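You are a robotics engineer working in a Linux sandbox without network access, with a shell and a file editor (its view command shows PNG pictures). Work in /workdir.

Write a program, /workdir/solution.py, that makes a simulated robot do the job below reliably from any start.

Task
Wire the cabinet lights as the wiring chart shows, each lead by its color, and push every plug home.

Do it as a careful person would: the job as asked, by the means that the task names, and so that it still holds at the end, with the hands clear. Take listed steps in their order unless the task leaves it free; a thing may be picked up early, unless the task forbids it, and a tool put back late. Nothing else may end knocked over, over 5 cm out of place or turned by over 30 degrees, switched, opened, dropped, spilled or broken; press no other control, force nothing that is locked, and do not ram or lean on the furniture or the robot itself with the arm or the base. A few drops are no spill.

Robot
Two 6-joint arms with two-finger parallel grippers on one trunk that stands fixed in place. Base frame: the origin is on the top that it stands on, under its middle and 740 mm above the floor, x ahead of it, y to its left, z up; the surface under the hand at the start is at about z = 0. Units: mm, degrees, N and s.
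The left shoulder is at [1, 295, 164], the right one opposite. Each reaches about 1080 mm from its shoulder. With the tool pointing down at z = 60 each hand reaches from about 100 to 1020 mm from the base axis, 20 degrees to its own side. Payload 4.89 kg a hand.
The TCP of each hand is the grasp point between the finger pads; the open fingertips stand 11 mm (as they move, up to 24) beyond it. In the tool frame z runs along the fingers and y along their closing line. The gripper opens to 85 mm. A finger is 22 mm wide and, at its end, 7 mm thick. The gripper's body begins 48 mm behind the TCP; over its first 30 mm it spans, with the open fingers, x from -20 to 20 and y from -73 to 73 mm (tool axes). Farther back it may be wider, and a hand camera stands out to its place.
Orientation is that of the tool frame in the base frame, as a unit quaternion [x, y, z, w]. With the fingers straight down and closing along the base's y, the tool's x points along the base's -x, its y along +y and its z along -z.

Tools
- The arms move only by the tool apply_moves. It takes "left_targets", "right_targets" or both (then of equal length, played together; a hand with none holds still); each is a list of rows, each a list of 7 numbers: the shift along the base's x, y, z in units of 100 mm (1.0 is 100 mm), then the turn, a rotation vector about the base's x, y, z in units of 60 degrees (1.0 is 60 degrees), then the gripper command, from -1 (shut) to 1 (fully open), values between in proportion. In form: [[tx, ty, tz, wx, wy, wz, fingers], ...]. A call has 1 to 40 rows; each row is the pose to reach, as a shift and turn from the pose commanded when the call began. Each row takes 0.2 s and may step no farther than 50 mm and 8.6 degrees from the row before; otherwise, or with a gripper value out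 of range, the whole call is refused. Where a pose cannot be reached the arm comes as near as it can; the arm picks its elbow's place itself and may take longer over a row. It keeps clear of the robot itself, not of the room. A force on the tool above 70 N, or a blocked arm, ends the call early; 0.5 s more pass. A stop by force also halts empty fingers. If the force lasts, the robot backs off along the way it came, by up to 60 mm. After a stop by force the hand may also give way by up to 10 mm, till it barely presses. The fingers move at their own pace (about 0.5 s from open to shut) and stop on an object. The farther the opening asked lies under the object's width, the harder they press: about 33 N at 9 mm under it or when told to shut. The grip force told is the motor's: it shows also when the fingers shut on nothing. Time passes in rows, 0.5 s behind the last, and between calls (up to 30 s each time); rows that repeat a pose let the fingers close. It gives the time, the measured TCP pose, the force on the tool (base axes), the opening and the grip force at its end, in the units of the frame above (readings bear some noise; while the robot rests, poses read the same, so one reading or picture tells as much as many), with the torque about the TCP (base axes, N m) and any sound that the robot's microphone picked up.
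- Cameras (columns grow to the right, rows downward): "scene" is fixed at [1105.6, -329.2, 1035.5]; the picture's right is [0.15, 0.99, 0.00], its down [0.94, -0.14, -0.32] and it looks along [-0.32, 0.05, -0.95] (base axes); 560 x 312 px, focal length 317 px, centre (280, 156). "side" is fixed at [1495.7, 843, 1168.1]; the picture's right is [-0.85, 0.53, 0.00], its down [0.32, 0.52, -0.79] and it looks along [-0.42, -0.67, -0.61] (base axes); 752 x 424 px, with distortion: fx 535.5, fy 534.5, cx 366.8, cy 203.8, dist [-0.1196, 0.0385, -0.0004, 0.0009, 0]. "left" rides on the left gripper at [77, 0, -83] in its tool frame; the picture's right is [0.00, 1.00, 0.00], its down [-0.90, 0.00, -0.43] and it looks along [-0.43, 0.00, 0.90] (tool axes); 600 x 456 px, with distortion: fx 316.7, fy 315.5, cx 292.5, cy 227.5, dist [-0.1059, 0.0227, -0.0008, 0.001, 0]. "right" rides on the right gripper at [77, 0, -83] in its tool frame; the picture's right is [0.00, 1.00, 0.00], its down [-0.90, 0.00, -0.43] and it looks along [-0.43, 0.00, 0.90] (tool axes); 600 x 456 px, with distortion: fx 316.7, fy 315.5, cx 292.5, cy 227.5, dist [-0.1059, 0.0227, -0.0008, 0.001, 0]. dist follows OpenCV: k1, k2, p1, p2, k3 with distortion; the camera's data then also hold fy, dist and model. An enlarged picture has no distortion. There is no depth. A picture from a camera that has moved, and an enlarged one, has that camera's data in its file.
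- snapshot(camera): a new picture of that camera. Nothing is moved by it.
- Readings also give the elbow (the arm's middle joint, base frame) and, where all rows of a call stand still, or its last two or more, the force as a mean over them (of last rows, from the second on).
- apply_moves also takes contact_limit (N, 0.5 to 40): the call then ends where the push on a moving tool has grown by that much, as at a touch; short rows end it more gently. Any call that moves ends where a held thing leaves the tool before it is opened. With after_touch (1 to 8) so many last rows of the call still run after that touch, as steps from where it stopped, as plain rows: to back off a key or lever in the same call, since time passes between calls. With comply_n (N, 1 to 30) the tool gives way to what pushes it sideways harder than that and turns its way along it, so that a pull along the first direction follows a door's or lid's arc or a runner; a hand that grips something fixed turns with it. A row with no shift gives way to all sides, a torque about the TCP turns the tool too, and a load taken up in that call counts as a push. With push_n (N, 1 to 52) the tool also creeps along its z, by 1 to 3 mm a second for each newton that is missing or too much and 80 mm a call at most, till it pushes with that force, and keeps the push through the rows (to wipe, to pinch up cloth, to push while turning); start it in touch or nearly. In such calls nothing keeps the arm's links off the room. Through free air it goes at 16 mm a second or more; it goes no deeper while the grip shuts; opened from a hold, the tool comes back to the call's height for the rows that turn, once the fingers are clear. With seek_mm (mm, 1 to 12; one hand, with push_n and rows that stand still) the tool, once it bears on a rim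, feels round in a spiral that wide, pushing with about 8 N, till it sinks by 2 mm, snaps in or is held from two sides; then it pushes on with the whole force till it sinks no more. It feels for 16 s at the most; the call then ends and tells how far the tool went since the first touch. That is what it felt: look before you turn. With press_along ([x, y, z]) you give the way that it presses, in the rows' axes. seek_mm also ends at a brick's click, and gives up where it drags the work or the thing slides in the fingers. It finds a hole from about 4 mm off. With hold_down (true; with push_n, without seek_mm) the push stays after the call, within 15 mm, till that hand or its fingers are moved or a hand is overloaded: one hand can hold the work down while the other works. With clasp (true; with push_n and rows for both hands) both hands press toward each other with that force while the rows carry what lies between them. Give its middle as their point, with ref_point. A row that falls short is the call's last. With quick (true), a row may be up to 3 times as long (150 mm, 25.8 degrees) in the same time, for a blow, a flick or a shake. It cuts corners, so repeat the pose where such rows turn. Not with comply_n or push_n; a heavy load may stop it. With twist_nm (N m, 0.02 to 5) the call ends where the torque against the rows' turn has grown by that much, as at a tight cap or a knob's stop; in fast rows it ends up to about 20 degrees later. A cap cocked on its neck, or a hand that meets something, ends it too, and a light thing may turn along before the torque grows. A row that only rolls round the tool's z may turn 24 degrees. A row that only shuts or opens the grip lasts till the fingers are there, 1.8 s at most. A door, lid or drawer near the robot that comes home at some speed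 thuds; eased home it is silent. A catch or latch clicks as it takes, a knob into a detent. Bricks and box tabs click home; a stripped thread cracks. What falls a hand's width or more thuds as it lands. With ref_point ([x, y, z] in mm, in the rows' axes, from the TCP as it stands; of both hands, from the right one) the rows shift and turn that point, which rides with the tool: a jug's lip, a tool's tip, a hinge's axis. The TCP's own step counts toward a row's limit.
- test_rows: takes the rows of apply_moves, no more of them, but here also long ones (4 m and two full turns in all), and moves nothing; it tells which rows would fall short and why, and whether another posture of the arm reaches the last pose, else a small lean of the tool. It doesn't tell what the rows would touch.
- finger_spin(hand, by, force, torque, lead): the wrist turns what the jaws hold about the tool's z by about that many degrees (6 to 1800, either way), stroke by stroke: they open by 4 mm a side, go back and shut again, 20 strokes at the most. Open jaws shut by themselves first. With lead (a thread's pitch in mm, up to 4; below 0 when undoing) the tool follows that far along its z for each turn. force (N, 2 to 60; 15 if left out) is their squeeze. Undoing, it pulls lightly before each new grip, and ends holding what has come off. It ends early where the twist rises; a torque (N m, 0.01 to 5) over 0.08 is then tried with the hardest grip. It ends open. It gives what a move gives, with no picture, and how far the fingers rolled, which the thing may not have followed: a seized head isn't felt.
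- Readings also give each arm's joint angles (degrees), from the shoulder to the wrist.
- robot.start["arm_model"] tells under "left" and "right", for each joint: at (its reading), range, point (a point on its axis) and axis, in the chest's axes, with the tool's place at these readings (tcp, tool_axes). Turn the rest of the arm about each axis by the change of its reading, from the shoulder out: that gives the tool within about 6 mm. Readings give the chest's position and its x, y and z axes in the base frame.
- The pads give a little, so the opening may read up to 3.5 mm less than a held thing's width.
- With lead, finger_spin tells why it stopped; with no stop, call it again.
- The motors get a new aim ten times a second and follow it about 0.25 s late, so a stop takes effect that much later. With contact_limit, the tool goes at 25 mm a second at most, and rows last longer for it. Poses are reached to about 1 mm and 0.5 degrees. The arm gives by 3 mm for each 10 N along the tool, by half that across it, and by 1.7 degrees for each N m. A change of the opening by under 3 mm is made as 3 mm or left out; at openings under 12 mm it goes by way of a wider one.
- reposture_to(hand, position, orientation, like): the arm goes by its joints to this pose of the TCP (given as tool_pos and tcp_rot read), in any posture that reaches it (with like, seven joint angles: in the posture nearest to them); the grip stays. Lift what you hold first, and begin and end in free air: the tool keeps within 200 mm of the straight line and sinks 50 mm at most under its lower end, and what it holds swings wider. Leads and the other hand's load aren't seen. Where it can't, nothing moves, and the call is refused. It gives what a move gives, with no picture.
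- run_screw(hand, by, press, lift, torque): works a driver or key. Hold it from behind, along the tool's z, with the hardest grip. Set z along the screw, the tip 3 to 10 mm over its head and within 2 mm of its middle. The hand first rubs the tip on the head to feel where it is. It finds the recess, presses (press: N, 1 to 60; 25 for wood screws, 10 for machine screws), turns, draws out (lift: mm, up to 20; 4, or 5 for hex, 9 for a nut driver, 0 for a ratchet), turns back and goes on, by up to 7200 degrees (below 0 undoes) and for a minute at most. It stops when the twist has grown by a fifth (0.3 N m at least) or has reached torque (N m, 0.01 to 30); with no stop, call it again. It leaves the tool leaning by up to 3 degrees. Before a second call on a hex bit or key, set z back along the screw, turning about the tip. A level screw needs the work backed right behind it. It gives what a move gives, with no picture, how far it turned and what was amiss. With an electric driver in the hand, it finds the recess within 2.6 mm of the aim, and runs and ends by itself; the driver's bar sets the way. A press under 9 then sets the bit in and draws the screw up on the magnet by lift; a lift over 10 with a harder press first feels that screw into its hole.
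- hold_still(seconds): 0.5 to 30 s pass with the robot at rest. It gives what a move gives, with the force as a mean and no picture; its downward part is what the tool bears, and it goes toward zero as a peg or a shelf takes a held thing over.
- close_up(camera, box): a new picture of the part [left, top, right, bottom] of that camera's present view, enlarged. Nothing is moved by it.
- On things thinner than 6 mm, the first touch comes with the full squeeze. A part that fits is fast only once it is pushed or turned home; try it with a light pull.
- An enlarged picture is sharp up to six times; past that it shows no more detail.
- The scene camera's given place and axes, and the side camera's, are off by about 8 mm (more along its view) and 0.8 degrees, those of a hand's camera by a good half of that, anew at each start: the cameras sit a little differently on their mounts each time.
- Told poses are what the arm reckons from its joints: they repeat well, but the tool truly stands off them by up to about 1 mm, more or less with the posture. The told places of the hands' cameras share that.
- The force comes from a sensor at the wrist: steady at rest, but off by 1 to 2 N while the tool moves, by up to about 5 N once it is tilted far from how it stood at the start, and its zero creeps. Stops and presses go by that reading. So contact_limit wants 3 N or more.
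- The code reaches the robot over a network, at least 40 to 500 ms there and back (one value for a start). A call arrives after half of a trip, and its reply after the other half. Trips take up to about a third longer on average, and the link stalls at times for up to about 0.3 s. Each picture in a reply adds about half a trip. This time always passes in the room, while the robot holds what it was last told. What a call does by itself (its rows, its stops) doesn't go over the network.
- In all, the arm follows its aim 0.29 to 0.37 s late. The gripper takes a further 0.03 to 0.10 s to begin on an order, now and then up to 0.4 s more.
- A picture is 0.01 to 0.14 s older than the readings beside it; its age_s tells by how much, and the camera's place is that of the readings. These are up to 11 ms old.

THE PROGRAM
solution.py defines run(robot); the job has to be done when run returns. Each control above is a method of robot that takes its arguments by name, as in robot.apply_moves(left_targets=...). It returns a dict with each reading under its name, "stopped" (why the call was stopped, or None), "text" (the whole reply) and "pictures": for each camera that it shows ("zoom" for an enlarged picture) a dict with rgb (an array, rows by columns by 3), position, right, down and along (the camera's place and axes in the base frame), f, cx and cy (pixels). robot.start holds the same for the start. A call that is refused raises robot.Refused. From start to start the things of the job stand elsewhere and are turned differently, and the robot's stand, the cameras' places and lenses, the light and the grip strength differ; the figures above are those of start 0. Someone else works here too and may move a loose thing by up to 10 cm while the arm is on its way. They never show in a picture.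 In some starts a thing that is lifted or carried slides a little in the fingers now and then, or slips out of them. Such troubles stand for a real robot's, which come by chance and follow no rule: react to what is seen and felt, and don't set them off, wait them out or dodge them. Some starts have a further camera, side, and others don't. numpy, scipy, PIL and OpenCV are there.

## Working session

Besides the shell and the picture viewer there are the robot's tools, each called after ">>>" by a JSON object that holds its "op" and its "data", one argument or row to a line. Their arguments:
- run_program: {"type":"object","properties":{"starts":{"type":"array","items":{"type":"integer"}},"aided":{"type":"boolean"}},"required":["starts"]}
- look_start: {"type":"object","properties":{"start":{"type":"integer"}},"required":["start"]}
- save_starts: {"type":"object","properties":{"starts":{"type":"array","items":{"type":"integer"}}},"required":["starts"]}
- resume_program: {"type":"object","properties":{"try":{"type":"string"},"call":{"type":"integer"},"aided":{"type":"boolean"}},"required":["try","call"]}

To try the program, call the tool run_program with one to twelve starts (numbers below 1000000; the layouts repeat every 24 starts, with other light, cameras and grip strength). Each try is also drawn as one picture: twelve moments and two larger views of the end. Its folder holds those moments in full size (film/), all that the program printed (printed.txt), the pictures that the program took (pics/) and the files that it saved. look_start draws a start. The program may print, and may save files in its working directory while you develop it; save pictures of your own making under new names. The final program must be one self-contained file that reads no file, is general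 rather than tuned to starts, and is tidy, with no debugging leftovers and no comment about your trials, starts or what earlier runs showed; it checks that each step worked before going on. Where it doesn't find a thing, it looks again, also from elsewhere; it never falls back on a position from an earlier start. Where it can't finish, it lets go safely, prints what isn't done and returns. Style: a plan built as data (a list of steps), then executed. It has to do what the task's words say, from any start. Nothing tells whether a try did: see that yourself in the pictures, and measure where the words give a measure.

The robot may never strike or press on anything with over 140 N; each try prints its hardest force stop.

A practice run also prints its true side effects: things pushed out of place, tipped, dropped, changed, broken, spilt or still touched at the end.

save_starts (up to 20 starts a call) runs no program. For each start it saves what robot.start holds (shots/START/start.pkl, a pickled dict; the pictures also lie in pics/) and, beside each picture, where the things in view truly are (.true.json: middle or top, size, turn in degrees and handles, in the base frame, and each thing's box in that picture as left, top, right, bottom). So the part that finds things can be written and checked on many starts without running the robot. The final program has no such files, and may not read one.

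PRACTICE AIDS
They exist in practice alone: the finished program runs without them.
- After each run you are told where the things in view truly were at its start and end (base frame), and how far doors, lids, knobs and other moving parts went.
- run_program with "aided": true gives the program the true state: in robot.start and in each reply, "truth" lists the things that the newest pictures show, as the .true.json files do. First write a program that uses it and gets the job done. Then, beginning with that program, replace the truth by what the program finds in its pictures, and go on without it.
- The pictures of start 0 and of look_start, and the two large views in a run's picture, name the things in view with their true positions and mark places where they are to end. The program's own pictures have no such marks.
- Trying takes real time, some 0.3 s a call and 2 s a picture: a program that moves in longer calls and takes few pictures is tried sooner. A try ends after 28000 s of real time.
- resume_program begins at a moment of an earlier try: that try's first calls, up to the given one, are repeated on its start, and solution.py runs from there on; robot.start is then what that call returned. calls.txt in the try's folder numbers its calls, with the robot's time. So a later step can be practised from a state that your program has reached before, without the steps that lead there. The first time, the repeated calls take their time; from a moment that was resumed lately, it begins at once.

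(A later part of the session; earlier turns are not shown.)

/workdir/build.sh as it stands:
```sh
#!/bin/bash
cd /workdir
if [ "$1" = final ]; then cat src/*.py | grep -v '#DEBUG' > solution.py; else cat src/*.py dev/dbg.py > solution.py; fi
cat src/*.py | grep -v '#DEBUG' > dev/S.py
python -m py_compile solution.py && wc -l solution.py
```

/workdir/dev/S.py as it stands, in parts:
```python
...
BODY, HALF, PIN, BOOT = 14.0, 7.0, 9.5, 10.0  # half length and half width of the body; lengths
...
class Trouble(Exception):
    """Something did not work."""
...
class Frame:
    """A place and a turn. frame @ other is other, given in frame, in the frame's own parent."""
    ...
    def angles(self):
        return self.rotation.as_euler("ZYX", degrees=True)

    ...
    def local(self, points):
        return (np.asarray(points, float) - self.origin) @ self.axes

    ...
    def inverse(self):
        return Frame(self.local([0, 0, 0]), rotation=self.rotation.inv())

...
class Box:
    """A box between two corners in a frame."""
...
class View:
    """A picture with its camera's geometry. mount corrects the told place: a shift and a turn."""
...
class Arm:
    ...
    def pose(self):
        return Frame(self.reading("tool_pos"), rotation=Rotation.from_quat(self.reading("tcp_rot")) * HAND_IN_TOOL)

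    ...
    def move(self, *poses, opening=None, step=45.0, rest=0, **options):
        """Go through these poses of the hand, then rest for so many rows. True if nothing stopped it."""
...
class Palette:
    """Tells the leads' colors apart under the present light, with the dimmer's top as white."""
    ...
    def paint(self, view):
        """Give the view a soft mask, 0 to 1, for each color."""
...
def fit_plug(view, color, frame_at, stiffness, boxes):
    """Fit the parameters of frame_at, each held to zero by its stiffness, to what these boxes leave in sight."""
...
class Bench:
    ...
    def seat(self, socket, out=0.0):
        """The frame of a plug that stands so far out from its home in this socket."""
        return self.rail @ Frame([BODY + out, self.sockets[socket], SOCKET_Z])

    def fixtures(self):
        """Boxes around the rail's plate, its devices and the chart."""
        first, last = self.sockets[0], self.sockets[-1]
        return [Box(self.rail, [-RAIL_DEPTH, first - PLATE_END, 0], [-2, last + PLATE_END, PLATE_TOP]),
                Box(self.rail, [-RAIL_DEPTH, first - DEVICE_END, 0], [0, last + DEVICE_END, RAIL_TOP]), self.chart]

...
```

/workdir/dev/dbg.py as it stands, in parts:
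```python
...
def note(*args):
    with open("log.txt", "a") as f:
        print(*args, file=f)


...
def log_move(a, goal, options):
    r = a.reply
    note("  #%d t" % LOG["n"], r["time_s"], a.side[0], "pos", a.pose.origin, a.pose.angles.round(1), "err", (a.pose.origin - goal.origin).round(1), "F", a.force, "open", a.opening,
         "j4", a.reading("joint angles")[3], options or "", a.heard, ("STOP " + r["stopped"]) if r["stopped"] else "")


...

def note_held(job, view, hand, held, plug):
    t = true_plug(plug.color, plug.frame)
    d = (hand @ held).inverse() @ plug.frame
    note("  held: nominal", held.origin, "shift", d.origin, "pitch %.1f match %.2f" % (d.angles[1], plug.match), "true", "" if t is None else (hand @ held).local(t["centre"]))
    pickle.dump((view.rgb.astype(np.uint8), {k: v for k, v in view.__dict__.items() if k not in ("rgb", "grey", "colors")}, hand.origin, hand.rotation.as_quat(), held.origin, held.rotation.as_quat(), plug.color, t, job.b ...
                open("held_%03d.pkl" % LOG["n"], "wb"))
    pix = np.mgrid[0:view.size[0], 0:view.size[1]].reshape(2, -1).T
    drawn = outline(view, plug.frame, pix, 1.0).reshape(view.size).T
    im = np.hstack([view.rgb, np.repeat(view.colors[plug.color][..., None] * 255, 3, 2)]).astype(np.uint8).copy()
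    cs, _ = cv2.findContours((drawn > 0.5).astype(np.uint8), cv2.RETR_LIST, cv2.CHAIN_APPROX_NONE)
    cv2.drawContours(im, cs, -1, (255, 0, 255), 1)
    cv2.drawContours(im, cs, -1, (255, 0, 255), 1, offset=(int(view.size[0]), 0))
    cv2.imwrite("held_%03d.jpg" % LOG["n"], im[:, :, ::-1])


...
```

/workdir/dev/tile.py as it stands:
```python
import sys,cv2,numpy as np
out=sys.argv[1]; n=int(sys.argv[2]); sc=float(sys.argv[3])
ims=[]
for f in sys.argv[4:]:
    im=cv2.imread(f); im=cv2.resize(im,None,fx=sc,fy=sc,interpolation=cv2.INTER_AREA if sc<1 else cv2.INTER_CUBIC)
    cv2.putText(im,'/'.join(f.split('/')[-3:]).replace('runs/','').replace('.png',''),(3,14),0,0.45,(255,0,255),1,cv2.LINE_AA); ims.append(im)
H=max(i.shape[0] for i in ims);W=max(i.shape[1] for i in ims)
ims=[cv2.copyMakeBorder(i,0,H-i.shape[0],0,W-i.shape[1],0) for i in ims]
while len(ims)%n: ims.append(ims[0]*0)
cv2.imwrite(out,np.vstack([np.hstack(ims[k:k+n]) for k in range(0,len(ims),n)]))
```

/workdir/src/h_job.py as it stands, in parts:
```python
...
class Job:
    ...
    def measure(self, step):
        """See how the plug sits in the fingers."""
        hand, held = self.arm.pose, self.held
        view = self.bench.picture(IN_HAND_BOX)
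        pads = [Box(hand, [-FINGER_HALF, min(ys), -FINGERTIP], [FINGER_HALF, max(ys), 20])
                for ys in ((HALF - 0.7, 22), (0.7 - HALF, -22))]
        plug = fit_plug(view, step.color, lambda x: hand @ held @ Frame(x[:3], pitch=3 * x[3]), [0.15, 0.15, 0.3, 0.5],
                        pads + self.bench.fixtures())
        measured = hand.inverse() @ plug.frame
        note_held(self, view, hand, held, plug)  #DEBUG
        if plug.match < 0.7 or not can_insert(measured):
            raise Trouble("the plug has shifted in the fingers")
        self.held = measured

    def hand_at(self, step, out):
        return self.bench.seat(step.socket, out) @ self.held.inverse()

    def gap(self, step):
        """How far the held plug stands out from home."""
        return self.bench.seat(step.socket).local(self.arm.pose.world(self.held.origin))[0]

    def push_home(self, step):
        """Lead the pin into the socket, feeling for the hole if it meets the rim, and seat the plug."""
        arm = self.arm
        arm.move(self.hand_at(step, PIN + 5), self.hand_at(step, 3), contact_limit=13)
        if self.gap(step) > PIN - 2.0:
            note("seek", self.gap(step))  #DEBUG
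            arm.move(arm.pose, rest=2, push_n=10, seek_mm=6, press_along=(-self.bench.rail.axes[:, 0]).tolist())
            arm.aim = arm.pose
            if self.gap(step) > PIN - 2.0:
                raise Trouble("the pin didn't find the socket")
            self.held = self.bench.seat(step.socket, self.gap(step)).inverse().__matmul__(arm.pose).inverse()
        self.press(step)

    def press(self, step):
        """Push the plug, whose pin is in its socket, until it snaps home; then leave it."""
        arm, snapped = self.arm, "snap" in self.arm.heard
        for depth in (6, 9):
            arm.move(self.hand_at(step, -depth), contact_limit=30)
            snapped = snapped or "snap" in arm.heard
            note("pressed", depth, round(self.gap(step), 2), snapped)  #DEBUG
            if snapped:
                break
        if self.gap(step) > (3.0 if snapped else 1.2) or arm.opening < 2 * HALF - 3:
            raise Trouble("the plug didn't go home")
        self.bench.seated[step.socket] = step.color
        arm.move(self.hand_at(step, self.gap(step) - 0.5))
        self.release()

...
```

>>> {"op": "run_program", "data": {
  "starts": [0],
  "aided": true
}}

```text
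start 0: the program ran to its end; ended at 351 s after 128 calls; force stops 0; side effects: none; picture: runs/010_start0/film.png
truly, at the start (base frame, mm): red light lead middle [834.0, -633.0, 3.0]; red plug middle [714.0, -628.0, 7.0], turned 64.0 degrees; red plug middle [756.0, -542.0, 7.0], turned 64.0 degrees; yellow light lead middle [873.0, -419.0, 3.0]; yellow plug middle [754.0, -435.0, 7.0], turned 74.0 degrees; yellow plug middle [781.0, -342.0, 7.0], turned 74.0 degrees; blue light lead middle [916.0, -250.0, 3.0]; blue plug middle [798.0, -267.0, 7.0], turned 74.0 degrees; blue plug middle [824.0, -174.0, 7.0], turned 74.0 degrees; green light lead middle [844.0, 41.0, 3.0]; green plug middle [756.0, -38.0, 7.0], turned 109.0 degrees; green plug middle [723.0, 52.0, 7.0], turned 109.0 degrees; wiring chart middle [459.0, -456.0, 133.0], turned 86.0 degrees; contents label middle [660.0, 195.0, 75.0], turned 90.0 degrees; label feeder middle [634.0, 195.0, 38.0], turned 90.0 degrees; shelf pin tub middle [755.0, 135.0, 17.0], turned 90.0 degrees
truly, at the end (base frame, mm): red light lead middle [813.0, -578.0, 16.0]; red plug middle [705.0, -630.0, 35.0], turned 90.0 degrees; red plug middle [705.0, -532.0, 35.0], turned 90.0 degrees; yellow light lead middle [792.0, -365.0, 17.0]; yellow plug middle [704.0, -494.0, 36.0], turned 90.0 degrees; yellow plug middle [704.0, -235.0, 36.0], turned 90.0 degrees; blue light lead middle [811.0, -393.0, 17.0]; blue plug middle [705.0, -456.0, 35.0], turned 90.0 degrees; blue plug middle [704.0, -330.0, 36.0], turned 90.0 degrees; green light lead middle [788.0, -280.0, 22.0]; green plug middle [704.0, -418.0, 36.0], turned 90.0 degrees; green plug middle [704.0, -140.0, 36.0], turned 90.0 degrees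; shelf pin tub middle [755.0, 135.0, 17.0], turned 90.0 degrees; bumper box middle [830.0, 135.0, 10.0], turned 88.0 degrees; wiring chart middle [459.0, -456.0, 133.0], turned 86.0 degrees; hinge box middle [905.0, 135.0, 20.0], turned 88.0 degrees
Plan: red lead into IN; red lead into SUPPLY; yellow lead into RANGE; yellow lead into 1; blue lead into 2; blue lead into SINK; green lead into 3; green lead into PANTRY
All plugs are home.
time 350.6 calls 128
```

```bash
cd /workdir; cat runs/010_start0/log.txt | cut -c1-250 | sed -n '18,95p'; grep -E "held|pressed|inspect|Grasp|TROUBLE" runs/010_start0/log.txt | cut -c1-200
```

```text
adjusted [ 3.54  3.33 -4.22 -0.42  0.36  0.19] [ 690.16 -474.19    0.  ] 0.03 [] 0.09 4
holes [4, 5, 3] [-154.14  -56.33  -18.46   19.5    57.3   144.96  239.31  334.59]
adjusted [ 3.52  3.18 -4.1  -0.44  0.37  0.24] [ 690.12 -474.16    0.  ] -0.03 [-154.37  -56.44  -18.54   19.44   57.23  145.03  239.45  334.55] 0.1 4
  #15 t 30.7 r pos [717.7 -99.5 296.6] [-0.1  0.2  0.1] err [ 0.4  0.1 -0.4] F [ 0.   0.  -0.3] open 85.1 j4 55.2   
  picture call 16 snapshot
  plugs: y[63. 37.]/-15 m0.88 e[-0.   1.8  0. ]/-1 | y[ 90. 130.]/-15 m0.88 e[0.4 2.3 0. ]/-1 | y[127. 628.]/-95 m0.63 e[497.2   4.1   0. ]/79 | y[126. 592.]/99 m0.64 e[-448.   107.7    0. ]/-115 | b[107. 206.]/-15 m0.89 e[0.8 1.6 0. ]/-1 | b[133. 29
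  #17 t 36.2 r pos [ 736.7 -508.8  297.4] [-0.1  0.2 -0. ] err [-0.4 -0.2  0.4] F [ 0.3  0.4 -0.1] open 85.1 j4 66.7   
  picture call 18 snapshot
  plugs: r[  23. -154.]/-25 m0.82 e[1.  0.5 0. ]/-1 | r[ 65. -67.]/-27 m0.81 e[ 0.9 -0.1  0. ]/1 | y[64. 40.]/-17 m0.86 e[ 0.5 -1.1  0. ]/1 | y[ 90. 133.]/-17 m0.89 e[ 1.  -0.3  0. ]/1 | b[  34. -268.]/-86 m0.63 e[-470.1  103.1    0. ]/70 | b[107. 20
===== wire red lead into IN
  #19 t 40.8 r pos [ 793.3 -560.9  134.1] [-26.4  -0.4   0.1] err [ 0.6 -0.5  0.1] F [-0.3 -0.1  0.5] open 85.1 j4 70.6   
  picture call 20 snapshot
  plugs: r[  23. -154.]/-26 m0.87 e[1.4 0.5 0. ]/-0 | r[ 65. -67.]/-26 m0.86 e[1.3 0.1 0. ]/-0 | y[63. 40.]/-16 m0.91 e[ 1.2 -0.9  0. ]/0 | y[ 89. 132.]/-15 m0.93 e[1.4 0.6 0. ]/-1
Grasp(back=3, yaw=0.0, pitch=0, roll=0, opening=24, entry=0, tips=2.0) plug [ 64.67 -67.38   7.  ] -25.746658593691947
  #21 t 45.7 r pos [ 757.  -543.1   84. ] [-25.9   0.2   0.1] err [-0.5 -0.2  0. ] F [0.6 0.  0.6] open 24.1 j4 81.9   
  #22 t 49.1 r pos [ 757.6 -542.4   25.7] [-25.8   0.2   0.1] err [ 0.1  0.5 -0.3] F [-0.3  0.4  0.8] open 24.1 j4 84.5 {'contact_limit': 5}  
  #23 t 50.5 r pos [ 757.5 -542.4   25.7] [-25.8   0.1  -0.5] err [ 0.   0.5 -0.3] F [ 0.1 -0.2  0.9] open 14.0 j4 84.5   
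  #24 t 56.5 r pos [ 737.  -530.    55.2] [-0.1 -0.2 -0.5] err [-0.1  0.6  0.2] F [0.4 0.1 0.2] open 14.0 j4 88.3 {'contact_limit': 7}  
  picture call 25 close_up
  held: nominal [ -3.   0. -19.] shift [1.12 0.93 0.27] pitch -3.2 match 0.95 true [2.93 0.15 0.8 ]
  #26 t 59.6 r pos [ 712.8 -532.    53.1] [-0.1  3.   0.1] err [ 2.8 -0.5 -1.5] F [ 8.8 -1.7 -4. ] open 14.0 j4 90.1 {'contact_limit': 13}  
  #27 t 61.0 r pos [ 706.1 -532.1   53.6] [-0.1  2.4 -0. ] err [ 5.1 -0.6 -1. ] F [17.7 -1.9 -5.4] open 14.0 j4 91.9 {'contact_limit': 30} heard: snap 
pressed 6 -0.65 True
  #28 t 62.2 r pos [ 706.5 -532.2   53.3] [-0.1  3.2  0.1] err [ 0.6 -0.7 -1.3] F [ 2.6 -0.9 -3.6] open 14.0 j4 91.1   
  #29 t 64.1 r pos [ 706.5 -532.2   53.3] [-0.1  3.1  0.1] err [ 0.6 -0.7 -1.3] F [ 0.2  0.1 -0.1] open 22.1 j4 91.2   
  #30 t 65.7 r pos [ 706.6 -532.   114.8] [-0.1  3.1  0.1] err [ 0.1  0.2 -0.2] F [-0.1  0.1 -0.7] open 22.1 j4 87.6   
===== wire red lead into SUPPLY
  #31 t 67.8 r pos [ 769.1 -646.7  133.8] [-25.7   0.    0.1] err [-0.3 -0.7 -0.2] F [-0.2  0.4 -0.5] open 85.1 j4 70.7   
  picture call 32 snapshot
  plugs: r[  22. -152.]/-19 m0.85 e[ 1.7 -0.   0. ]/-0 | y[63. 41.]/-16 m0.93 e[ 1.1 -1.2  0. ]/0
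Grasp(back=6, yaw=0.0, pitch=0, roll=0, opening=24, entry=0, tips=2.0) plug [  22.32 -152.27    7.  ] -18.89616310375607
  #33 t 72.2 r pos [ 717.7 -628.1   83.7] [-19.2  -0.1   0.1] err [-0.3  0.3 -0.3] F [ 0.4 -0.1  0.5] open 23.5 j4 85.8   
  #34 t 75.6 r pos [ 718.4 -628.    26.6] [-18.6   0.    0.2] err [0.4 0.4 0.6] F [-0.2  0.1 -0.1] open 23.5 j4 88.2 {'contact_limit': 5}  
  #35 t 77.0 r pos [ 718.4 -628.    26.6] [-18.6   0.    0.2] err [0.4 0.4 0.6] F [ 0.1 -0.2  0.5] open 14.0 j4 88.2   
  #36 t 84.5 r pos [ 740.6 -628.3   55.3] [-0.   0.2 -0.3] err [0.6 0.3 0.3] F [0.5 0.2 0. ] open 14.0 j4 82.6 {'contact_limit': 7}  
  picture call 37 close_up
  held: nominal [ -6.  -0. -19.] shift [0.43 1.05 0.21] pitch -3.9 match 0.95 true [ 2.48  0.42 -0.31]
  #38 t 87.5 r pos [ 715.6 -629.8   53.9] [0.1 3.3 0.2] err [ 1.7 -0.2 -0.5] F [ 7.1 -1.2 -2. ] open 14.0 j4 84.6 {'contact_limit': 13}  
  #39 t 89.0 r pos [ 709.6 -629.7   54.6] [0.2 2.9 0.2] err [ 4.7 -0.1  0.2] F [15.9 -1.8 -2.9] open 14.0 j4 86.1 {'contact_limit': 30} heard: snap 
pressed 6 -0.95 True
  #40 t 90.2 r pos [ 710.  -629.9   54.2] [0.1 3.7 0.3] err [ 0.6 -0.3 -0.2] F [ 1.2 -0.3 -1. ] open 14.0 j4 85.2   
  #41 t 91.6 r pos [ 709.  -629.7   53.9] [0.1 3.8 0.3] err [-0.4 -0.1 -0.5] F [ 0.3 -0.1  0.3] open 22.1 j4 85.4   
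  #42 t 93.3 r pos [ 708.9 -629.7  115.1] [0.6 3.6 0.8] err [-0.1  0.   0.1] F [-0.2  0.3 -0.3] open 22.1 j4 81.9   
===== wire yellow lead into RANGE
  #43 t 95.9 r pos [ 820.2 -352.8  134. ] [-14.8   0.1  -0.1] err [0.1 0.  0. ] F [ 0.  -0.2  0.3] open 85.1 j4 65.9   
  picture call 44 snapshot
  plugs: y[63. 40.]/-16 m0.93 e[ 1.3 -0.2  0. ]/-0 | y[ 89. 132.]/-16 m0.88 e[1.5 0.4 0. ]/0 | b[107. 208.]/-17 m0.93 e[ 1.4 -0.4  0. ]/1 | b[133. 300.]/-16 m0.95 e[1.1 0.5 0. ]/0
Grasp(back=3, yaw=0.0, pitch=0, roll=0, opening=24, entry=0, tips=2.0) plug [ 89.33 132.27   7.  ] -16.237583949424877
  #45 t 102.5 r pos [ 782.3 -343.5   84. ] [-16.3   0.1  -0.1] err [-0.1 -0.7  0. ] F [ 0.2 -0.2  0.7] open 24.4 j4 77.9   
  #46 t 105.9 r pos [ 782.4 -342.7   25.6] [-16.3   0.2  -0.1] err [ 0.   0.1 -0.4] F [-0.4 -0.2  0.5] open 24.4 j4 80.6 {'contact_limit': 5}  
  #47 t 107.3 r pos [ 782.4 -342.7   25.5] [-16.3   0.1  -0.1] err [ 0.   0.1 -0.5] F [-0.7  0.2  0.8] open 14.0 j4 80.6   
  #48 t 116.5 r pos [ 737.6 -234.2   55. ] [-0.2  0.1  0.1] err [ 0.4  0.5 -0. ] F [ 0.4 -0.4  0. ] open 14.0 j4 84.5 {'contact_limit': 7}  
  picture call 49 close_up
  held: nominal [ -3.   0. -19.] shift [ 0.43  1.05 -0.26] pitch -1.3 match 0.93 true [1.43 1.16 0.99]
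  #50 t 119.7 r pos [ 713.9 -235.5   53.9] [-0.   0.6 -0.1] err [ 3.7  0.3 -1.3] F [ 0.6  1.4 -2.8] open 14.0 j4 88.8 {'contact_limit': 13}  STOP stopped in row 2 (right hand): the force on the tool changed by as much as was asked; the commanded pose
  #51 t 121.3 r pos [ 706.1 -235.5   54.4] [-0.1  0.6  0.3] err [ 4.9  0.3 -0.8] F [14.8  3.6 -8.4] open 14.0 j4 90.4 {'contact_limit': 30} heard: snap 
pressed 6 -0.89 True
  #52 t 122.5 r pos [ 706.4 -235.5   54.1] [-0.1  1.3  0.3] err [ 0.6  0.3 -1.1] F [ 3.1  3.2 -5.5] open 14.0 j4 89.8   
  #53 t 124.4 r pos [ 706.4 -235.5   54.1] [-0.1  1.3  0.3] err [ 0.6  0.3 -1.1] F [ 0.4 -0.1  0.1] open 22.1 j4 89.8   
  #54 t 126.0 r pos [ 707.4 -235.8  116. ] [-0.1  1.7  0.3] err [ 1.  -0.3  1. ] F [-0.1 -0.3 -0.6] open 22.1 j4 85.7   
===== wire yellow lead into 1
  #55 t 128.5 r pos [ 792.5 -446.   134.4] [-15.9   0.3   0.3] err [-0.7 -0.1  0.4] F [-0.1  0.4 -0.3] open 85.1 j4 73.0   
  picture call 56 snapshot
  plugs: y[62. 45.]/26 m0.88 e[-0.1 -0.6  0. ]/-1 | b[107. 208.]/-16 m0.96 e[ 1.2 -0.3  0. ]/0
Grasp(back=3, yaw=0.0, pitch=0, roll=0, opening=24, entry=0, tips=2.0) plug [61.7  44.74  7.  ] 25.877221270540275
  #57 t 134.5 r pos [ 754.9 -428.4   83.6] [26.1 -0.2  0.1] err [ 0.4 -0.3 -0.4] F [0.  0.  0.5] open 24.4 j4 84.9   
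  #58 t 137.8 r pos [ 754.3 -428.    26.2] [26.   0.2 -0.4] err [-0.2  0.1  0.2] F [0.2 0.1 0.7] open 24.4 j4 87.5 {'contact_limit': 5}  
  #59 t 139.3 r pos [ 754.3 -428.1   26.1] [26.   0.2 -0.4] err [-0.2  0.   0.1] F [0.4 0.3 0.6] open 14.0 j4 87.5   
  #60 t 147.2 r pos [ 736.9 -492.5   55.2] [-0.3  0.3 -0.2] err [-0.2  0.2  0.2] F [0.3 0.4 0.1] open 14.0 j4 88.8 {'contact_limit': 7}  
  picture call 61 close_up
  held: nominal [ -3.   0. -19.] shift [-1.18  0.88 -0.14] pitch -1.4 match 0.89 true [ 0.21  0.56 -0.21]
  #62 t 150.1 r pos [ 713.4 -493.8   55. ] [ 0.2  0.6 -0.1] err [ 1.6 -0.2 -0. ] F [ 7.8 -1.  -1.1] open 14.0 j4 93.0 {'contact_limit': 13}  
  #63 t 151.5 r pos [ 707.4 -493.9   55.2] [ 0.1  0.  -0.1] err [ 4.6 -0.3  0.2] F [18.3 -1.1 -3.9] open 14.0 j4 94.7 {'contact_limit': 30} heard: snap 
pressed 6 -0.89 True
  #64 t 152.8 r pos [ 707.6 -494.    54.9] [0.1 0.6 0. ] err [ 0.2 -0.4 -0.1] F [ 4.1  0.3 -2.3] open 14.0 j4 94.1   
  #65 t 154.6 r pos [ 707.7 -494.    55. ] [0.  0.6 0. ] err [ 0.3 -0.4 -0. ] F [0.5 0.3 0.1] open 22.1 j4 94.2   
  #66 t 156.3 r pos [ 707.2 -494.   115.3] [0.  0.6 0. ] err [-0.5  0.   0.3] F [-0.2  0.2 -0.7] open 22.1 j4 90.9   
===== wire blue lead into 2
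Grasp(back=3, yaw=0.0, pitch=0, roll=0, opening=24, entry=0, tips=2.0) plug [ 64.67 -67.38   7.  ] -25.746658593691947
  held: nominal [ -3.   0. -19.] shift [1.12 0.93 0.27] pitch -3.2 match 0.95 true [2.93 0.15 0.8 ]
pressed 6 -0.65 True
Grasp(back=6, yaw=0.0, pitch=0, roll=0, opening=24, entry=0, tips=2.0) plug [  22.32 -152.27    7.  ] -18.89616310375607
  held: nominal [ -6.  -0. -19.] shift [0.43 1.05 0.21] pitch -3.9 match 0.95 true [ 2.48  0.42 -0.31]
pressed 6 -0.95 True
Grasp(back=3, yaw=0.0, pitch=0, roll=0, opening=24, entry=0, tips=2.0) plug [ 89.33 132.27   7.  ] -16.237583949424877
  held: nominal [ -3.   0. -19.] shift [ 0.43  1.05 -0.26] pitch -1.3 match 0.93 true [1.43 1.16 0.99]
pressed 6 -0.89 True
Grasp(back=3, yaw=0.0, pitch=0, roll=0, opening=24, entry=0, tips=2.0) plug [61.7  44.74  7.  ] 25.877221270540275
  held: nominal [ -3.   0. -19.] shift [-1.18  0.88 -0.14] pitch -1.4 match 0.89 true [ 0.21  0.56 -0.21]
pressed 6 -0.89 True
Grasp(back=3, yaw=0.0, pitch=0, roll=0, opening=24, entry=20, tips=4.5) plug [107.11 207.67   7.  ] -16.62186341979571
  held: nominal [ -3.    0.  -21.5] shift [ 0.12  1.31 -0.88] pitch -2.8 match 0.95 true [0.82 0.72 0.51]
pressed 6 -0.36 True
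Grasp(back=3, yaw=0.0, pitch=0, roll=0, opening=24, entry=0, tips=2.0) plug [130.07 285.8    7.  ] -69.10331126893647
  held: nominal [ -3.  -0. -19.] shift [ 1.16  0.79 -0.37] pitch -1.9 match 0.96 true [1.2  0.15 0.6 ]
  #90 t 244.6 r pos [ 711.3 -330.4   53.2] [-0.4  1.9 -0.9] err [-3.3  0.  -0.7] F [0.8 0.8 0.7] open 14.0 j4 91.9 {'push_n': 10, 'seek_mm': 6, 'press_along': [-0.9999998862277966, 0.00047701613573148
pressed 6 -0.4 True
Grasp(back=3, yaw=0.0, pitch=0, roll=0, opening=24, entry=0, tips=2.0) plug [ 64.5  435.55   7.  ] 18.817960620608808
  held: nominal [ -3.  -0. -19.] shift [ 0.53  1.1  -0.33] pitch -1.7 match 0.95 true [0.93 1.05 0.59]
  #103 t 292.7 r pos [ 712.  -417.9   54.2] [-0.2  1.3 -1.7] err [-3.   0.4  0. ] F [ 0.2  1.2 -0.8] open 14.0 j4 93.6 {'push_n': 10, 'seek_mm': 6, 'press_along': [-0.9999998862277966, 0.0004770161357
pressed 6 -0.54 True
Grasp(back=3, yaw=0.0, pitch=0, roll=0, opening=24, entry=0, tips=2.0) plug [103.6 322.7   7. ] -62.91173779011419
  held: nominal [ -3.  -0. -19.] shift [ 1.56  0.84 -0.74] pitch -2.7 match 0.95 true [1.44 0.71 1.2 ]
  #120 t 338.2 r pos [ 710.9 -140.5   54.3] [-0.   0.7 -1. ] err [-4.3  0.1 -0.9] F [ 1.5 -1.5  0.2] open 14.0 j4 82.5 {'push_n': 10, 'seek_mm': 6, 'press_along': [-0.9999998862277966, 0.0004770161357
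pressed 6 -0.02 True
inspect 0 -0.22 0.43 0.93
inspect 1 -0.02 -0.26 0.9
inspect 2 -0.17 0.09 0.92
inspect 3 -0.45 -0.03 0.95
inspect 4 -0.68 0.19 0.97
inspect 5 -1.24 -0.48 0.96
inspect 6 -0.21 0.03 0.89
inspect 7 -1.19 0.14 0.97
```

View /workdir/runs/010_start0/film.png

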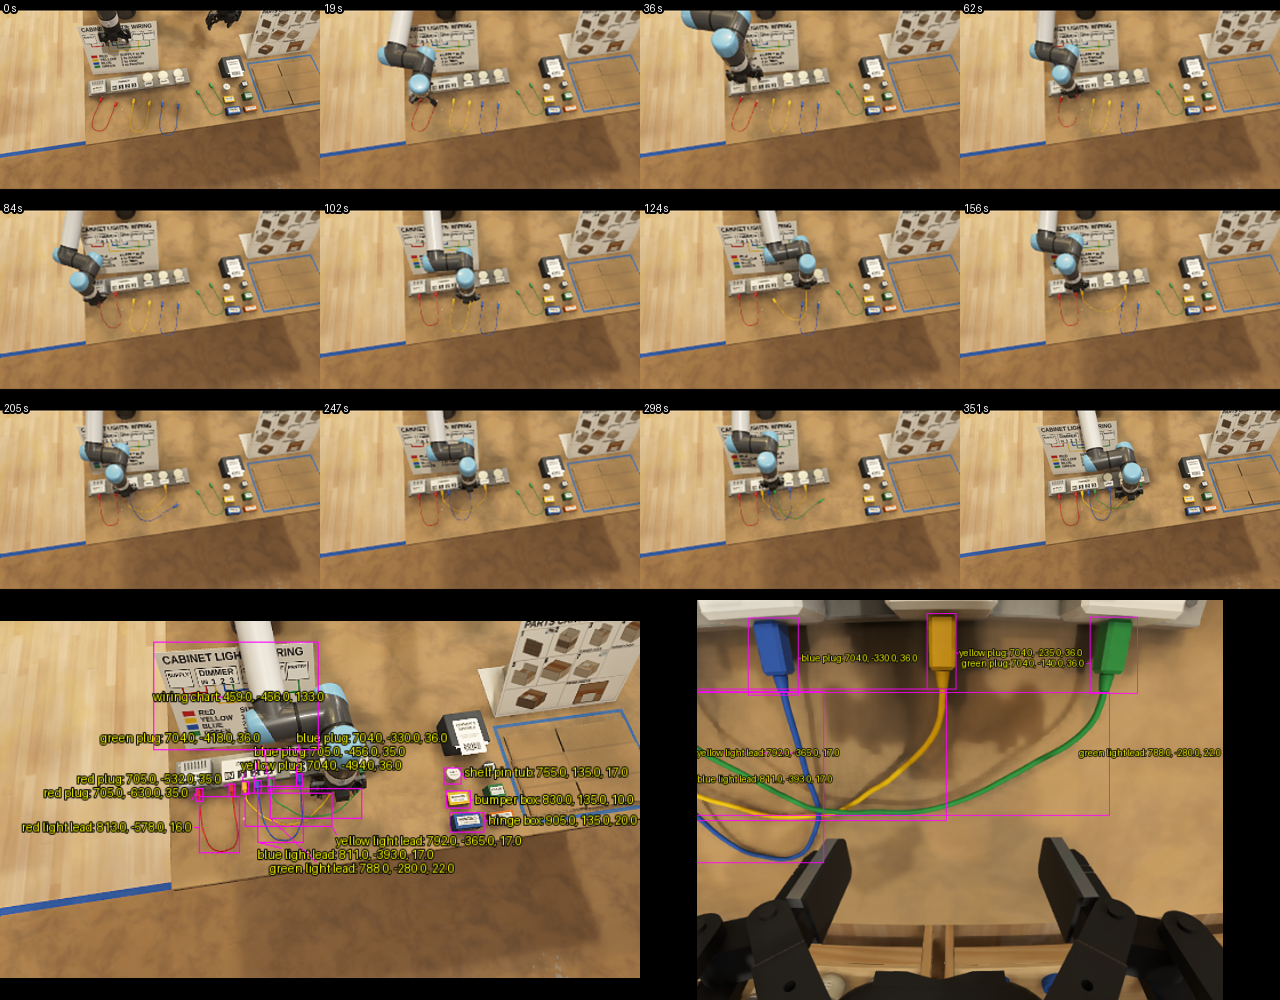

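```bash
cd /workdir && cat runs/010_start0/log.txt | cut -c1-330 | sed -n '95,175p' | grep -vE "picture call|plugs:"; python dev/tile.py dev/t.png 4 0.4 runs/010_start0/held_*.jpg
```

```text
===== wire blue lead into 2
  #67 t 158.9 r pos [ 837.4 -277.7  133.7] [-16.   -0.3   0. ] err [ 0.1  0.4 -0.3] F [0.3 0.2 0.2] open 85.1 j4 59.4   
Grasp(back=3, yaw=0.0, pitch=0, roll=0, opening=24, entry=20, tips=4.5) plug [107.11 207.67   7.  ] -16.62186341979571
  #69 t 162.8 r pos [ 819.8 -273.6   86.7] [-16.4   0.1  -0.1] err [ 0.4 -0.5  0.2] F [ 0.2 -0.4  0.6] open 24.1 j4 66.6   
  #70 t 166.1 r pos [ 819.6 -273.2   28.4] [-16.4   0.2  -0.1] err [ 0.2 -0.1 -0.1] F [0.1 0.3 0.6] open 24.1 j4 69.6 {'contact_limit': 5}  
  #71 t 168.0 r pos [ 800.6 -267.4   28.4] [-16.4   0.1  -0.1] err [ 0.4 -0.  -0.1] F [ 0.5 -0.8 -0.3] open 24.1 j4 73.8 {'contact_limit': 5}  
  #72 t 169.4 r pos [ 800.6 -267.4   28.4] [-17.    0.1  -0.1] err [ 0.4 -0.  -0.1] F [ 0.3 -0.1  0. ] open 14.0 j4 73.8   
  #73 t 171.8 r pos [ 828.7 -275.9   30.6] [-17.    0.1  -0.1] err [-0.2  0.1  0.1] F [-0.3 -0.1  0. ] open 14.0 j4 67.4 {'contact_limit': 7}  
  #74 t 184.1 r pos [ 737.1 -454.8   57. ] [ 0.2 -0.2  0.2] err [-0.  -0.1 -0.5] F [0.3 0.2 0. ] open 14.0 j4 89.7 {'contact_limit': 7}  
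  held: nominal [ -3.    0.  -21.5] shift [ 0.12  1.31 -0.88] pitch -2.8 match 0.95 true [0.82 0.72 0.51]
  #76 t 187.4 r pos [ 715.7 -456.    56.7] [-0.1  2.7 -0.2] err [ 4.6  0.  -1.5] F [ 0.6 -2.4 -4.5] open 14.0 j4 91.3 {'contact_limit': 13}  STOP stopped in row 2 (right hand): the force on the tool changed by as much as was asked; the commanded pose now lies on the row's line, as far along as the tool got
seek 7.625221227533244
  #77 t 205.1 r pos [ 712.1 -457.3   56.2] [0.3 3.4 3.6] err [-3.6 -1.3 -0.5] F [ 7.4 -6.5  4.1] open 14.0 j4 91.1 {'push_n': 10, 'seek_mm': 6, 'press_along': [-0.9999998862277966, 0.00047701613573148527, 0.0]}  
  #78 t 206.5 r pos [ 707.5 -457.3   56.8] [0.2 2.1 3.6] err [ 5.2 -0.   0.6] F [23.8 -6.5  0.6] open 14.0 j4 93.2 {'contact_limit': 30} heard: snap 
pressed 6 -0.36 True
  #79 t 207.7 r pos [ 708.  -457.3   56.4] [0.2 3.1 3.7] err [ 0.5 -0.   0.2] F [ 7.8 -6.   4.8] open 14.0 j4 92.1   
  #80 t 209.6 r pos [ 708.  -457.3   56.4] [0.2 3.1 3.6] err [ 0.5 -0.   0.2] F [ 0.3 -0.2 -0.2] open 22.1 j4 92.1   
  #81 t 211.2 r pos [ 705.8 -454.5  112.6] [-0.3  3.5  3.7] err [-2.2  2.8 -2.4] F [ 0.2  0.4 -0.8] open 22.1 j4 88.9   
===== wire blue lead into SINK
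  #82 t 214.0 r pos [ 862.4 -185.6  133.3] [-16.3  -0.1   0.4] err [-0.8  0.4 -0.7] F [-0.4 -0.1  0. ] open 85.1 j4 45.3   
Grasp(back=3, yaw=0.0, pitch=0, roll=0, opening=24, entry=0, tips=2.0) plug [130.07 285.8    7.  ] -69.10331126893647
  #84 t 218.8 r pos [ 821.5 -191.4   84.6] [-69.2  -0.1   0.1] err [ 0.1 -0.2  0.6] F [0.5 0.2 0.4] open 24.1 j4 61.5   
  #85 t 222.1 r pos [ 821.2 -191.2   25.3] [-69.2  -0.    0.2] err [-0.2  0.  -0.7] F [0.1 0.  0.4] open 24.1 j4 64.5 {'contact_limit': 5}  
  #86 t 223.6 r pos [ 821.3 -191.3   25.3] [-69.2   0.2  -0.3] err [-0.1 -0.1 -0.7] F [-0.3  0.   0.7] open 14.0 j4 64.0   
  #87 t 234.3 r pos [ 737.8 -329.2   54.4] [-0.5  0.   0.1] err [ 0.6 -0.1 -0.6] F [0.4 0.  0.2] open 14.0 j4 88.5 {'contact_limit': 7}  
  held: nominal [ -3.  -0. -19.] shift [ 1.16  0.79 -0.37] pitch -1.9 match 0.96 true [1.2  0.15 0.6 ]
  #89 t 237.6 r pos [ 714.6 -330.4   53.9] [ 0.2  1.6 -0.1] err [ 4.9 -0.5 -1.4] F [ 0.2 -2.  -3.3] open 14.0 j4 91.6 {'contact_limit': 13}  STOP stopped in row 2 (right hand): the force on the tool changed by as much as was asked; the commanded pose now lies on the row's line, as far along as the tool got
seek 8.026299750492345
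  #90 t 244.6 r pos [ 711.3 -330.4   53.2] [-0.4  1.9 -0.9] err [-3.3  0.  -0.7] F [0.8 0.8 0.7] open 14.0 j4 91.9 {'push_n': 10, 'seek_mm': 6, 'press_along': [-0.9999998862277966, 0.00047701613573148527, 0.0]}  STOP stopped in row 3 (right hand): it sank and bears again, or is held from two sides; the commanded pose is now the 
  #91 t 246.0 r pos [ 705.9 -330.3   54.2] [-0.3  0.7 -0.8] err [5.2 0.1 1. ] F [17.   2.5 -3. ] open 14.0 j4 94.0 {'contact_limit': 30} heard: snap 
pressed 6 -0.4 True
  #92 t 247.2 r pos [ 706.3 -330.2   53.9] [-0.2  1.6 -0.9] err [0.5 0.2 0.7] F [4.5 0.1 0.9] open 14.0 j4 93.1   
  #93 t 249.1 r pos [ 706.3 -330.2   53.8] [-0.2  1.6 -1. ] err [0.5 0.2 0.6] F [0.4 0.2 0. ] open 22.1 j4 93.2   
  #94 t 250.7 r pos [ 706.2 -330.1  115.3] [-0.2  1.5 -1. ] err [-0.1  0.1  0.3] F [ 0.1 -0.1 -0.5] open 22.1 j4 89.7   
===== wire green lead into 3
  #95 t 253.7 r pos [794.5 -25.6 133.4] [18.9  0.2 -0.1] err [-0.3 -0.2 -0.6] F [ 0.  -0.6  0.2] open 85.1 j4 45.1   
Grasp(back=3, yaw=0.0, pitch=0, roll=0, opening=24, entry=0, tips=2.0) plug [ 64.5  435.55   7.  ] 18.817960620608808
  #97 t 257.4 r pos [758.  -37.7  84.7] [18.8 -0.2  0.1] err [ 0.3 -0.   0.7] F [0.3 0.3 0.2] open 23.5 j4 61.4   
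  #98 t 260.8 r pos [757.6 -37.7  25.8] [18.9 -0.1  0.1] err [-0.1 -0.  -0.2] F [-0.2 -0.2 -0.1] open 23.5 j4 64.4 {'contact_limit': 5}  
  #99 t 262.2 r pos [757.7 -37.7  25.8] [18.8 -0.1  0.1] err [ 0.  -0.  -0.2] F [0.2 0.1 0.8] open 14.0 j4 64.4   
  #100 t 282.6 r pos [ 737.1 -417.1   54.4] [-0.2  0.1  0.1] err [-0.  -0.1 -0.6] F [0.1 0.  0. ] open 14.0 j4 89.7 {'contact_limit': 7}  
  held: nominal [ -3.  -0. -19.] shift [ 0.53  1.1  -0.33] pitch -1.7 match 0.95 true [0.93 1.05 0.59]
  #102 t 285.7 r pos [ 715.  -418.3   54.2] [-0.2  1.6 -0.1] err [ 4.8 -0.3 -1. ] F [-0.1 -0.2 -3.5] open 14.0 j4 92.7 {'contact_limit': 13}  STOP stopped in row 2 (right hand): the force on the tool changed by as much as was asked; the commanded pose now lies on the row's line, as far along as the tool got
seek 7.851048755652295
  #103 t 292.7 r pos [ 712.  -417.9   54.2] [-0.2  1.3 -1.7] err [-3.   0.4  0. ] F [ 0.2  1.2 -0.8] open 14.0 j4 93.6 {'push_n': 10, 'seek_mm': 6, 'press_along': [-0.9999998862277966, 0.00047701613573148527, 0.0]}  STOP stopped in row 3 (right hand): it sank and bears again, or is held from two sides; the commanded pose is now 
  #104 t 294.2 r pos [ 706.2 -417.7   54.8] [-0.2  0.3 -1.7] err [5.2 0.2 0.6] F [18.   0.5 -1.9] open 14.0 j4 95.6 {'contact_limit': 30} heard: snap 
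pressed 6 -0.54 True
  #105 t 295.4 r pos [ 706.5 -417.7   54.5] [-0.2  1.  -1.7] err [0.5 0.2 0.3] F [3.8 0.  0.5] open 14.0 j4 94.8   
  #106 t 296.9 r pos [ 705.7 -417.6   54.4] [-0.3  1.6 -1.6] err [-0.3  0.3  0.2] F [ 0.5 -0.1  0. ] open 22.1 j4 94.5   
  #107 t 298.5 r pos [ 705.3 -417.5  115. ] [-0.3  1.8 -1.6] err [-0.4  0.1  0. ] F [-0.1 -0.2 -0.7] open 22.1 j4 90.9   
===== wire green lead into PANTRY
  #108 t 301.9 r pos [773.1  65.2 133.2] [17.9  0.2  0. ] err [-0.5  0.5 -0.8] F [ 0.  -0.4  0. ] open 85.1 j4 33.7   
  #110 t 306.0 r pos [ 718.1 -100.3  297. ] [ 0.2 -0.3 -0.2] err [ 0.8 -0.7  0. ] F [ 0.4  0.4 -0.1] open 85.1 j4 55.7   
  #112 t 311.1 r pos [ 812.  -190.5  134.3] [-64.6  -0.1  -0.1] err [-0.4  0.1  0.3] F [-0.3  0.1  0.4] open 85.1 j4 60.0   
Grasp(back=3, yaw=0.0, pitch=0, roll=0, opening=24, entry=0, tips=2.0) plug [103.6 322.7   7. ] -62.91173779011419
  #114 t 315.4 r pos [ 795.3 -154.3   84.5] [-62.9  -0.    0.4] err [ 0.1 -0.1  0.5] F [ 0.2 -0.3  0.4] open 23.5 j4 65.4   
  #115 t 318.8 r pos [ 795.6 -154.3   25.7] [-62.9   0.3  -0. ] err [ 0.4 -0.1 -0.3] F [0.2 0.1 1. ] open 23.5 j4 67.7 {'contact_limit': 5}  
  #116 t 320.2 r pos [ 795.6 -154.3   25.6] [-62.9   0.3  -0. ] err [ 0.4 -0.1 -0.4] F [0.1 0.  0.5] open 14.0 j4 67.7   
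  #117 t 326.6 r pos [ 737.6 -139.6   54.8] [ 0.1  0.1 -0.3] err [ 0.3  0.  -0.2] F [ 0.2 -0.3  0.1] open 14.0 j4 77.8 {'contact_limit': 7}  
  held: nominal [ -3.  -0. -19.] shift [ 1.56  0.84 -0.74] pitch -2.7 match 0.95 true [1.44 0.71 1.2 ]
  #119 t 329.8 r pos [ 715.2 -140.6   55.2] [-0.1  2.2  0.3] err [ 5.6 -0.1 -0.4] F [ 1.1  0.4 -1.2] open 14.0 j4 80.7 {'contact_limit': 13}  STOP stopped in row 2 (right hand): the force on the tool changed by as much as was asked; the commanded pose now lies on the row's line, as far along as the tool got
seek 8.7394657263918
  #120 t 338.2 r pos [ 710.9 -140.5   54.3] [-0.   0.7 -1. ] err [-4.3  0.1 -0.9] F [ 1.5 -1.5  0.2] open 14.0 j4 82.5 {'push_n': 10, 'seek_mm': 6, 'press_along': [-0.9999998862277966, 0.00047701613573148527, 0.0]}  STOP stopped in row 3 (right hand): it sank and bears again, or is held from two sides; the commanded pose is now 
  #121 t 339.6 r pos [ 705.6 -140.4   54.6] [-0.1 -0.3 -0.9] err [5.6 0.1 0.3] F [19.6  1.1 -4.2] open 14.0 j4 84.4 {'contact_limit': 30} heard: snap 
pressed 6 -0.02 True
```

View /workdir/dev/t.png

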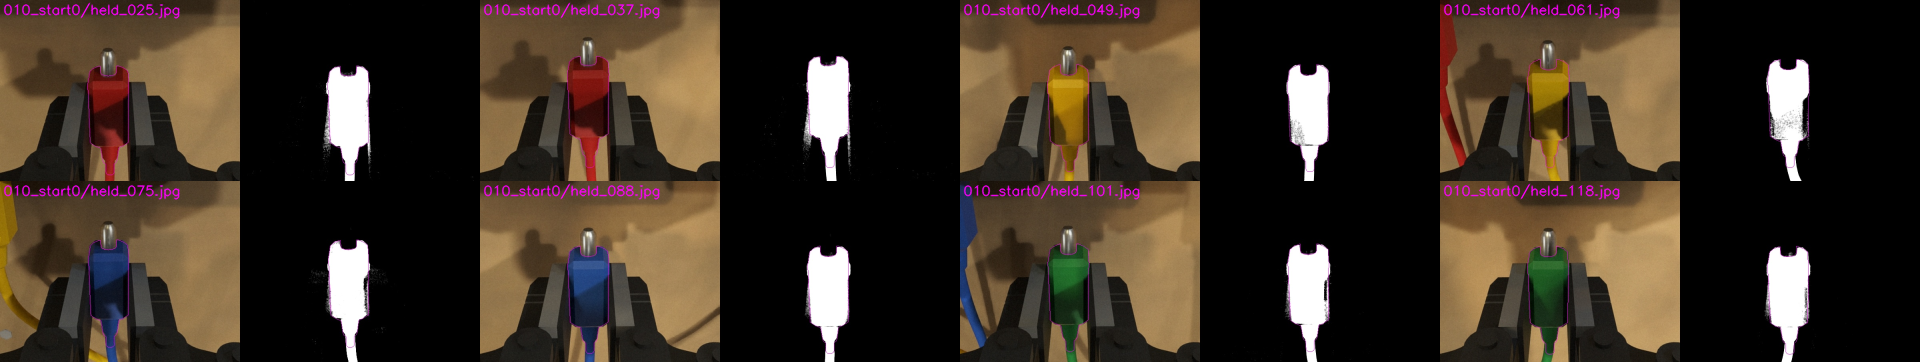

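```bash
cd /workdir/dev && cat > t6.py <<'EOF'
import pickle,glob,sys,numpy as np,S
from scipy.spatial.transform import Rotation as R
np.set_printoptions(suppress=True,precision=1,linewidth=170)
def load(f):
    rgb,d,ho,hq,lo,lq,color,t,pal=pickle.load(open(f,'rb'))
    v=S.View.__new__(S.View); v.__dict__.update(d); v.rgb=rgb.astype(np.float32); v.grey=v.rgb.mean(2)
    p=S.Palette.__new__(S.Palette); p.__dict__.update(pal); p.paint(v)
    return v,S.Frame(ho,rotation=R.from_quat(hq)),S.Frame(lo,rotation=R.from_quat(lq)),color,t
if __name__=='__main__':
  for f in sorted(glob.glob(sys.argv[1])):
    v,hand,held,color,t=load(f)
    pads=[S.Box(hand,[-11,min(ys),-24],[11,max(ys),20]) for ys in ((6.3,22),(-6.3,-22))]
    out=[]
    for fa,st in ((lambda x:S.Frame([x[0],x[1],0]),[0,0]),(lambda x:S.Frame(x),[0,0,0]),(lambda x:S.Frame(x[:3],pitch=3*x[3]),[0,0,0,0])):
        p=S.fit_plug(v,color,lambda x:hand@held@fa(x),st,pads); d=(hand@held).inverse()@p.frame
        out.append(f'{d.origin} {d.angles[1]:.1f} m{p.match:.3f}')
    print(f[-22:],color[0],' | '.join(out),'true',t and (hand@held).local(t['centre']))
EOF
python t6.py '../runs/010_start0/held_*.pkl'
```

```text
10_start0/held_025.pkl r [ 1.2  0.9 -0. ] 0.0 m0.953 | [0.1 1.  1.7] 0.0 m0.947 | [ 1.4  0.9 -0.1] -4.9 m0.954 true [2.9 0.1 0.8]
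10_start0/held_037.pkl r [0.4 1.  0. ] 0.0 m0.949 | [-0.4  1.1  1.5] 0.0 m0.940 | [0.5 1.1 0.1] -5.5 m0.947 true [ 2.5  0.4 -0.3]
10_start0/held_049.pkl y [0.2 1.1 0. ] 0.0 m0.930 | [0.1 1.1 0.1] 0.0 m0.930 | [ 0.5  1.  -0.4] -1.4 m0.929 true [1.4 1.2 1. ]
10_start0/held_061.pkl y [-1.4  0.9  0. ] 0.0 m0.902 | [-1.6  0.9  0.4] 0.0 m0.902 | [-1.1  0.9 -0.3] -1.7 m0.900 true [ 0.2  0.6 -0.2]
10_start0/held_075.pkl b [-0.6  1.3  0. ] 0.0 m0.950 | [-0.5  1.3 -0.1] 0.0 m0.945 | [ 0.6  1.3 -1.6] -3.9 m0.949 true [0.8 0.7 0.5]
10_start0/held_088.pkl b [0.8 0.8 0. ] 0.0 m0.959 | [0.6 0.8 0.3] 0.0 m0.956 | [ 1.7  0.8 -1. ] -3.1 m0.957 true [1.2 0.1 0.6]
10_start0/held_101.pkl g [0.3 1.1 0. ] 0.0 m0.958 | [0.1 1.1 0.3] 0.0 m0.951 | [ 0.9  1.1 -0.9] -2.7 m0.953 true [0.9 1.1 0.6]
10_start0/held_118.pkl g [1.  0.9 0. ] 0.0 m0.949 | [0.8 0.9 0.2] 0.0 m0.944 | [ 2.3  0.8 -1.8] -4.3 m0.948 true [1.4 0.7 1.2]
```

```bash
cd /workdir && python - <<'EOF'
s=open('src/h_job.py').read()
old=s[s.index("        plug = fit_plug(view, step.color, lambda x: hand @ held"):s.index("        measured = hand.inverse()")]
new='''        boxes = pads + self.bench.fixtures()
        level = fit_plug(view, step.color, lambda x: hand @ held @ Frame([*x, 0]), [0, 0], boxes)
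        slid = fit_plug(view, step.color, lambda x: level.frame @ Frame(x[:3], pitch=3 * x[3]), [0, 0, 0.1, 0.1], boxes)
        plug = slid if slid.match > level.match + 0.025 else level
'''
s=s.replace(old,new)
s=s.replace("        note_held(self, view, hand, held, plug)  #DEBUG","        note_held(self, view, hand, held, plug, level, slid)  #DEBUG")
old=s[s.index("        arm.move(self.hand_at(step, PIN + 5)"):s.index("        self.press(step)\n\n    def press")]
new='''        arm.move(self.hand_at(step, PIN + 5), self.hand_at(step, 3.5), contact_limit=28)
        if self.gap(step) > PIN - 2.2:
            note("seek", self.gap(step))  #DEBUG
            arm.move(self.hand_at(step, self.gap(step)))
            arm.move(rest=2, push_n=10, seek_mm=6, press_along=(-self.bench.rail.axes[:, 0]).tolist())
            arm.aim = arm.pose
            if self.gap(step) > PIN - 2.2:
                raise Trouble("the pin didn't find the socket")
            self.held = arm.pose.inverse() @ self.bench.seat(step.socket, self.gap(step))
'''
s=s.replace(old,new)
s=s.replace("arm.move(self.hand_at(step, -depth), contact_limit=30)","arm.move(self.hand_at(step, -depth), contact_limit=35)")
open('src/h_job.py','w').write(s)
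s=open('dev/dbg.py').read()
s=s.replace("def note_held(job, view, hand, held, plug):","def note_held(job, view, hand, held, plug, level, slid):")
s=s.replace('''"pitch %.1f match %.2f" % (d.angles[1], plug.match)''','''"pitch %.1f match %.3f/%.3f" % (d.angles[1], level.match, slid.match)''')
s=s.replace('''("STOP " + r["stopped"])''','''("STOP " + r["stopped"][:110])''')
s=s.replace('''options or "", a.heard''','''{k: v for k, v in options.items() if k != "press_along"} or "", a.heard''')
open('dev/dbg.py','w').write(s)
EOF
./build.sh
```

```text
1187 solution.py
```

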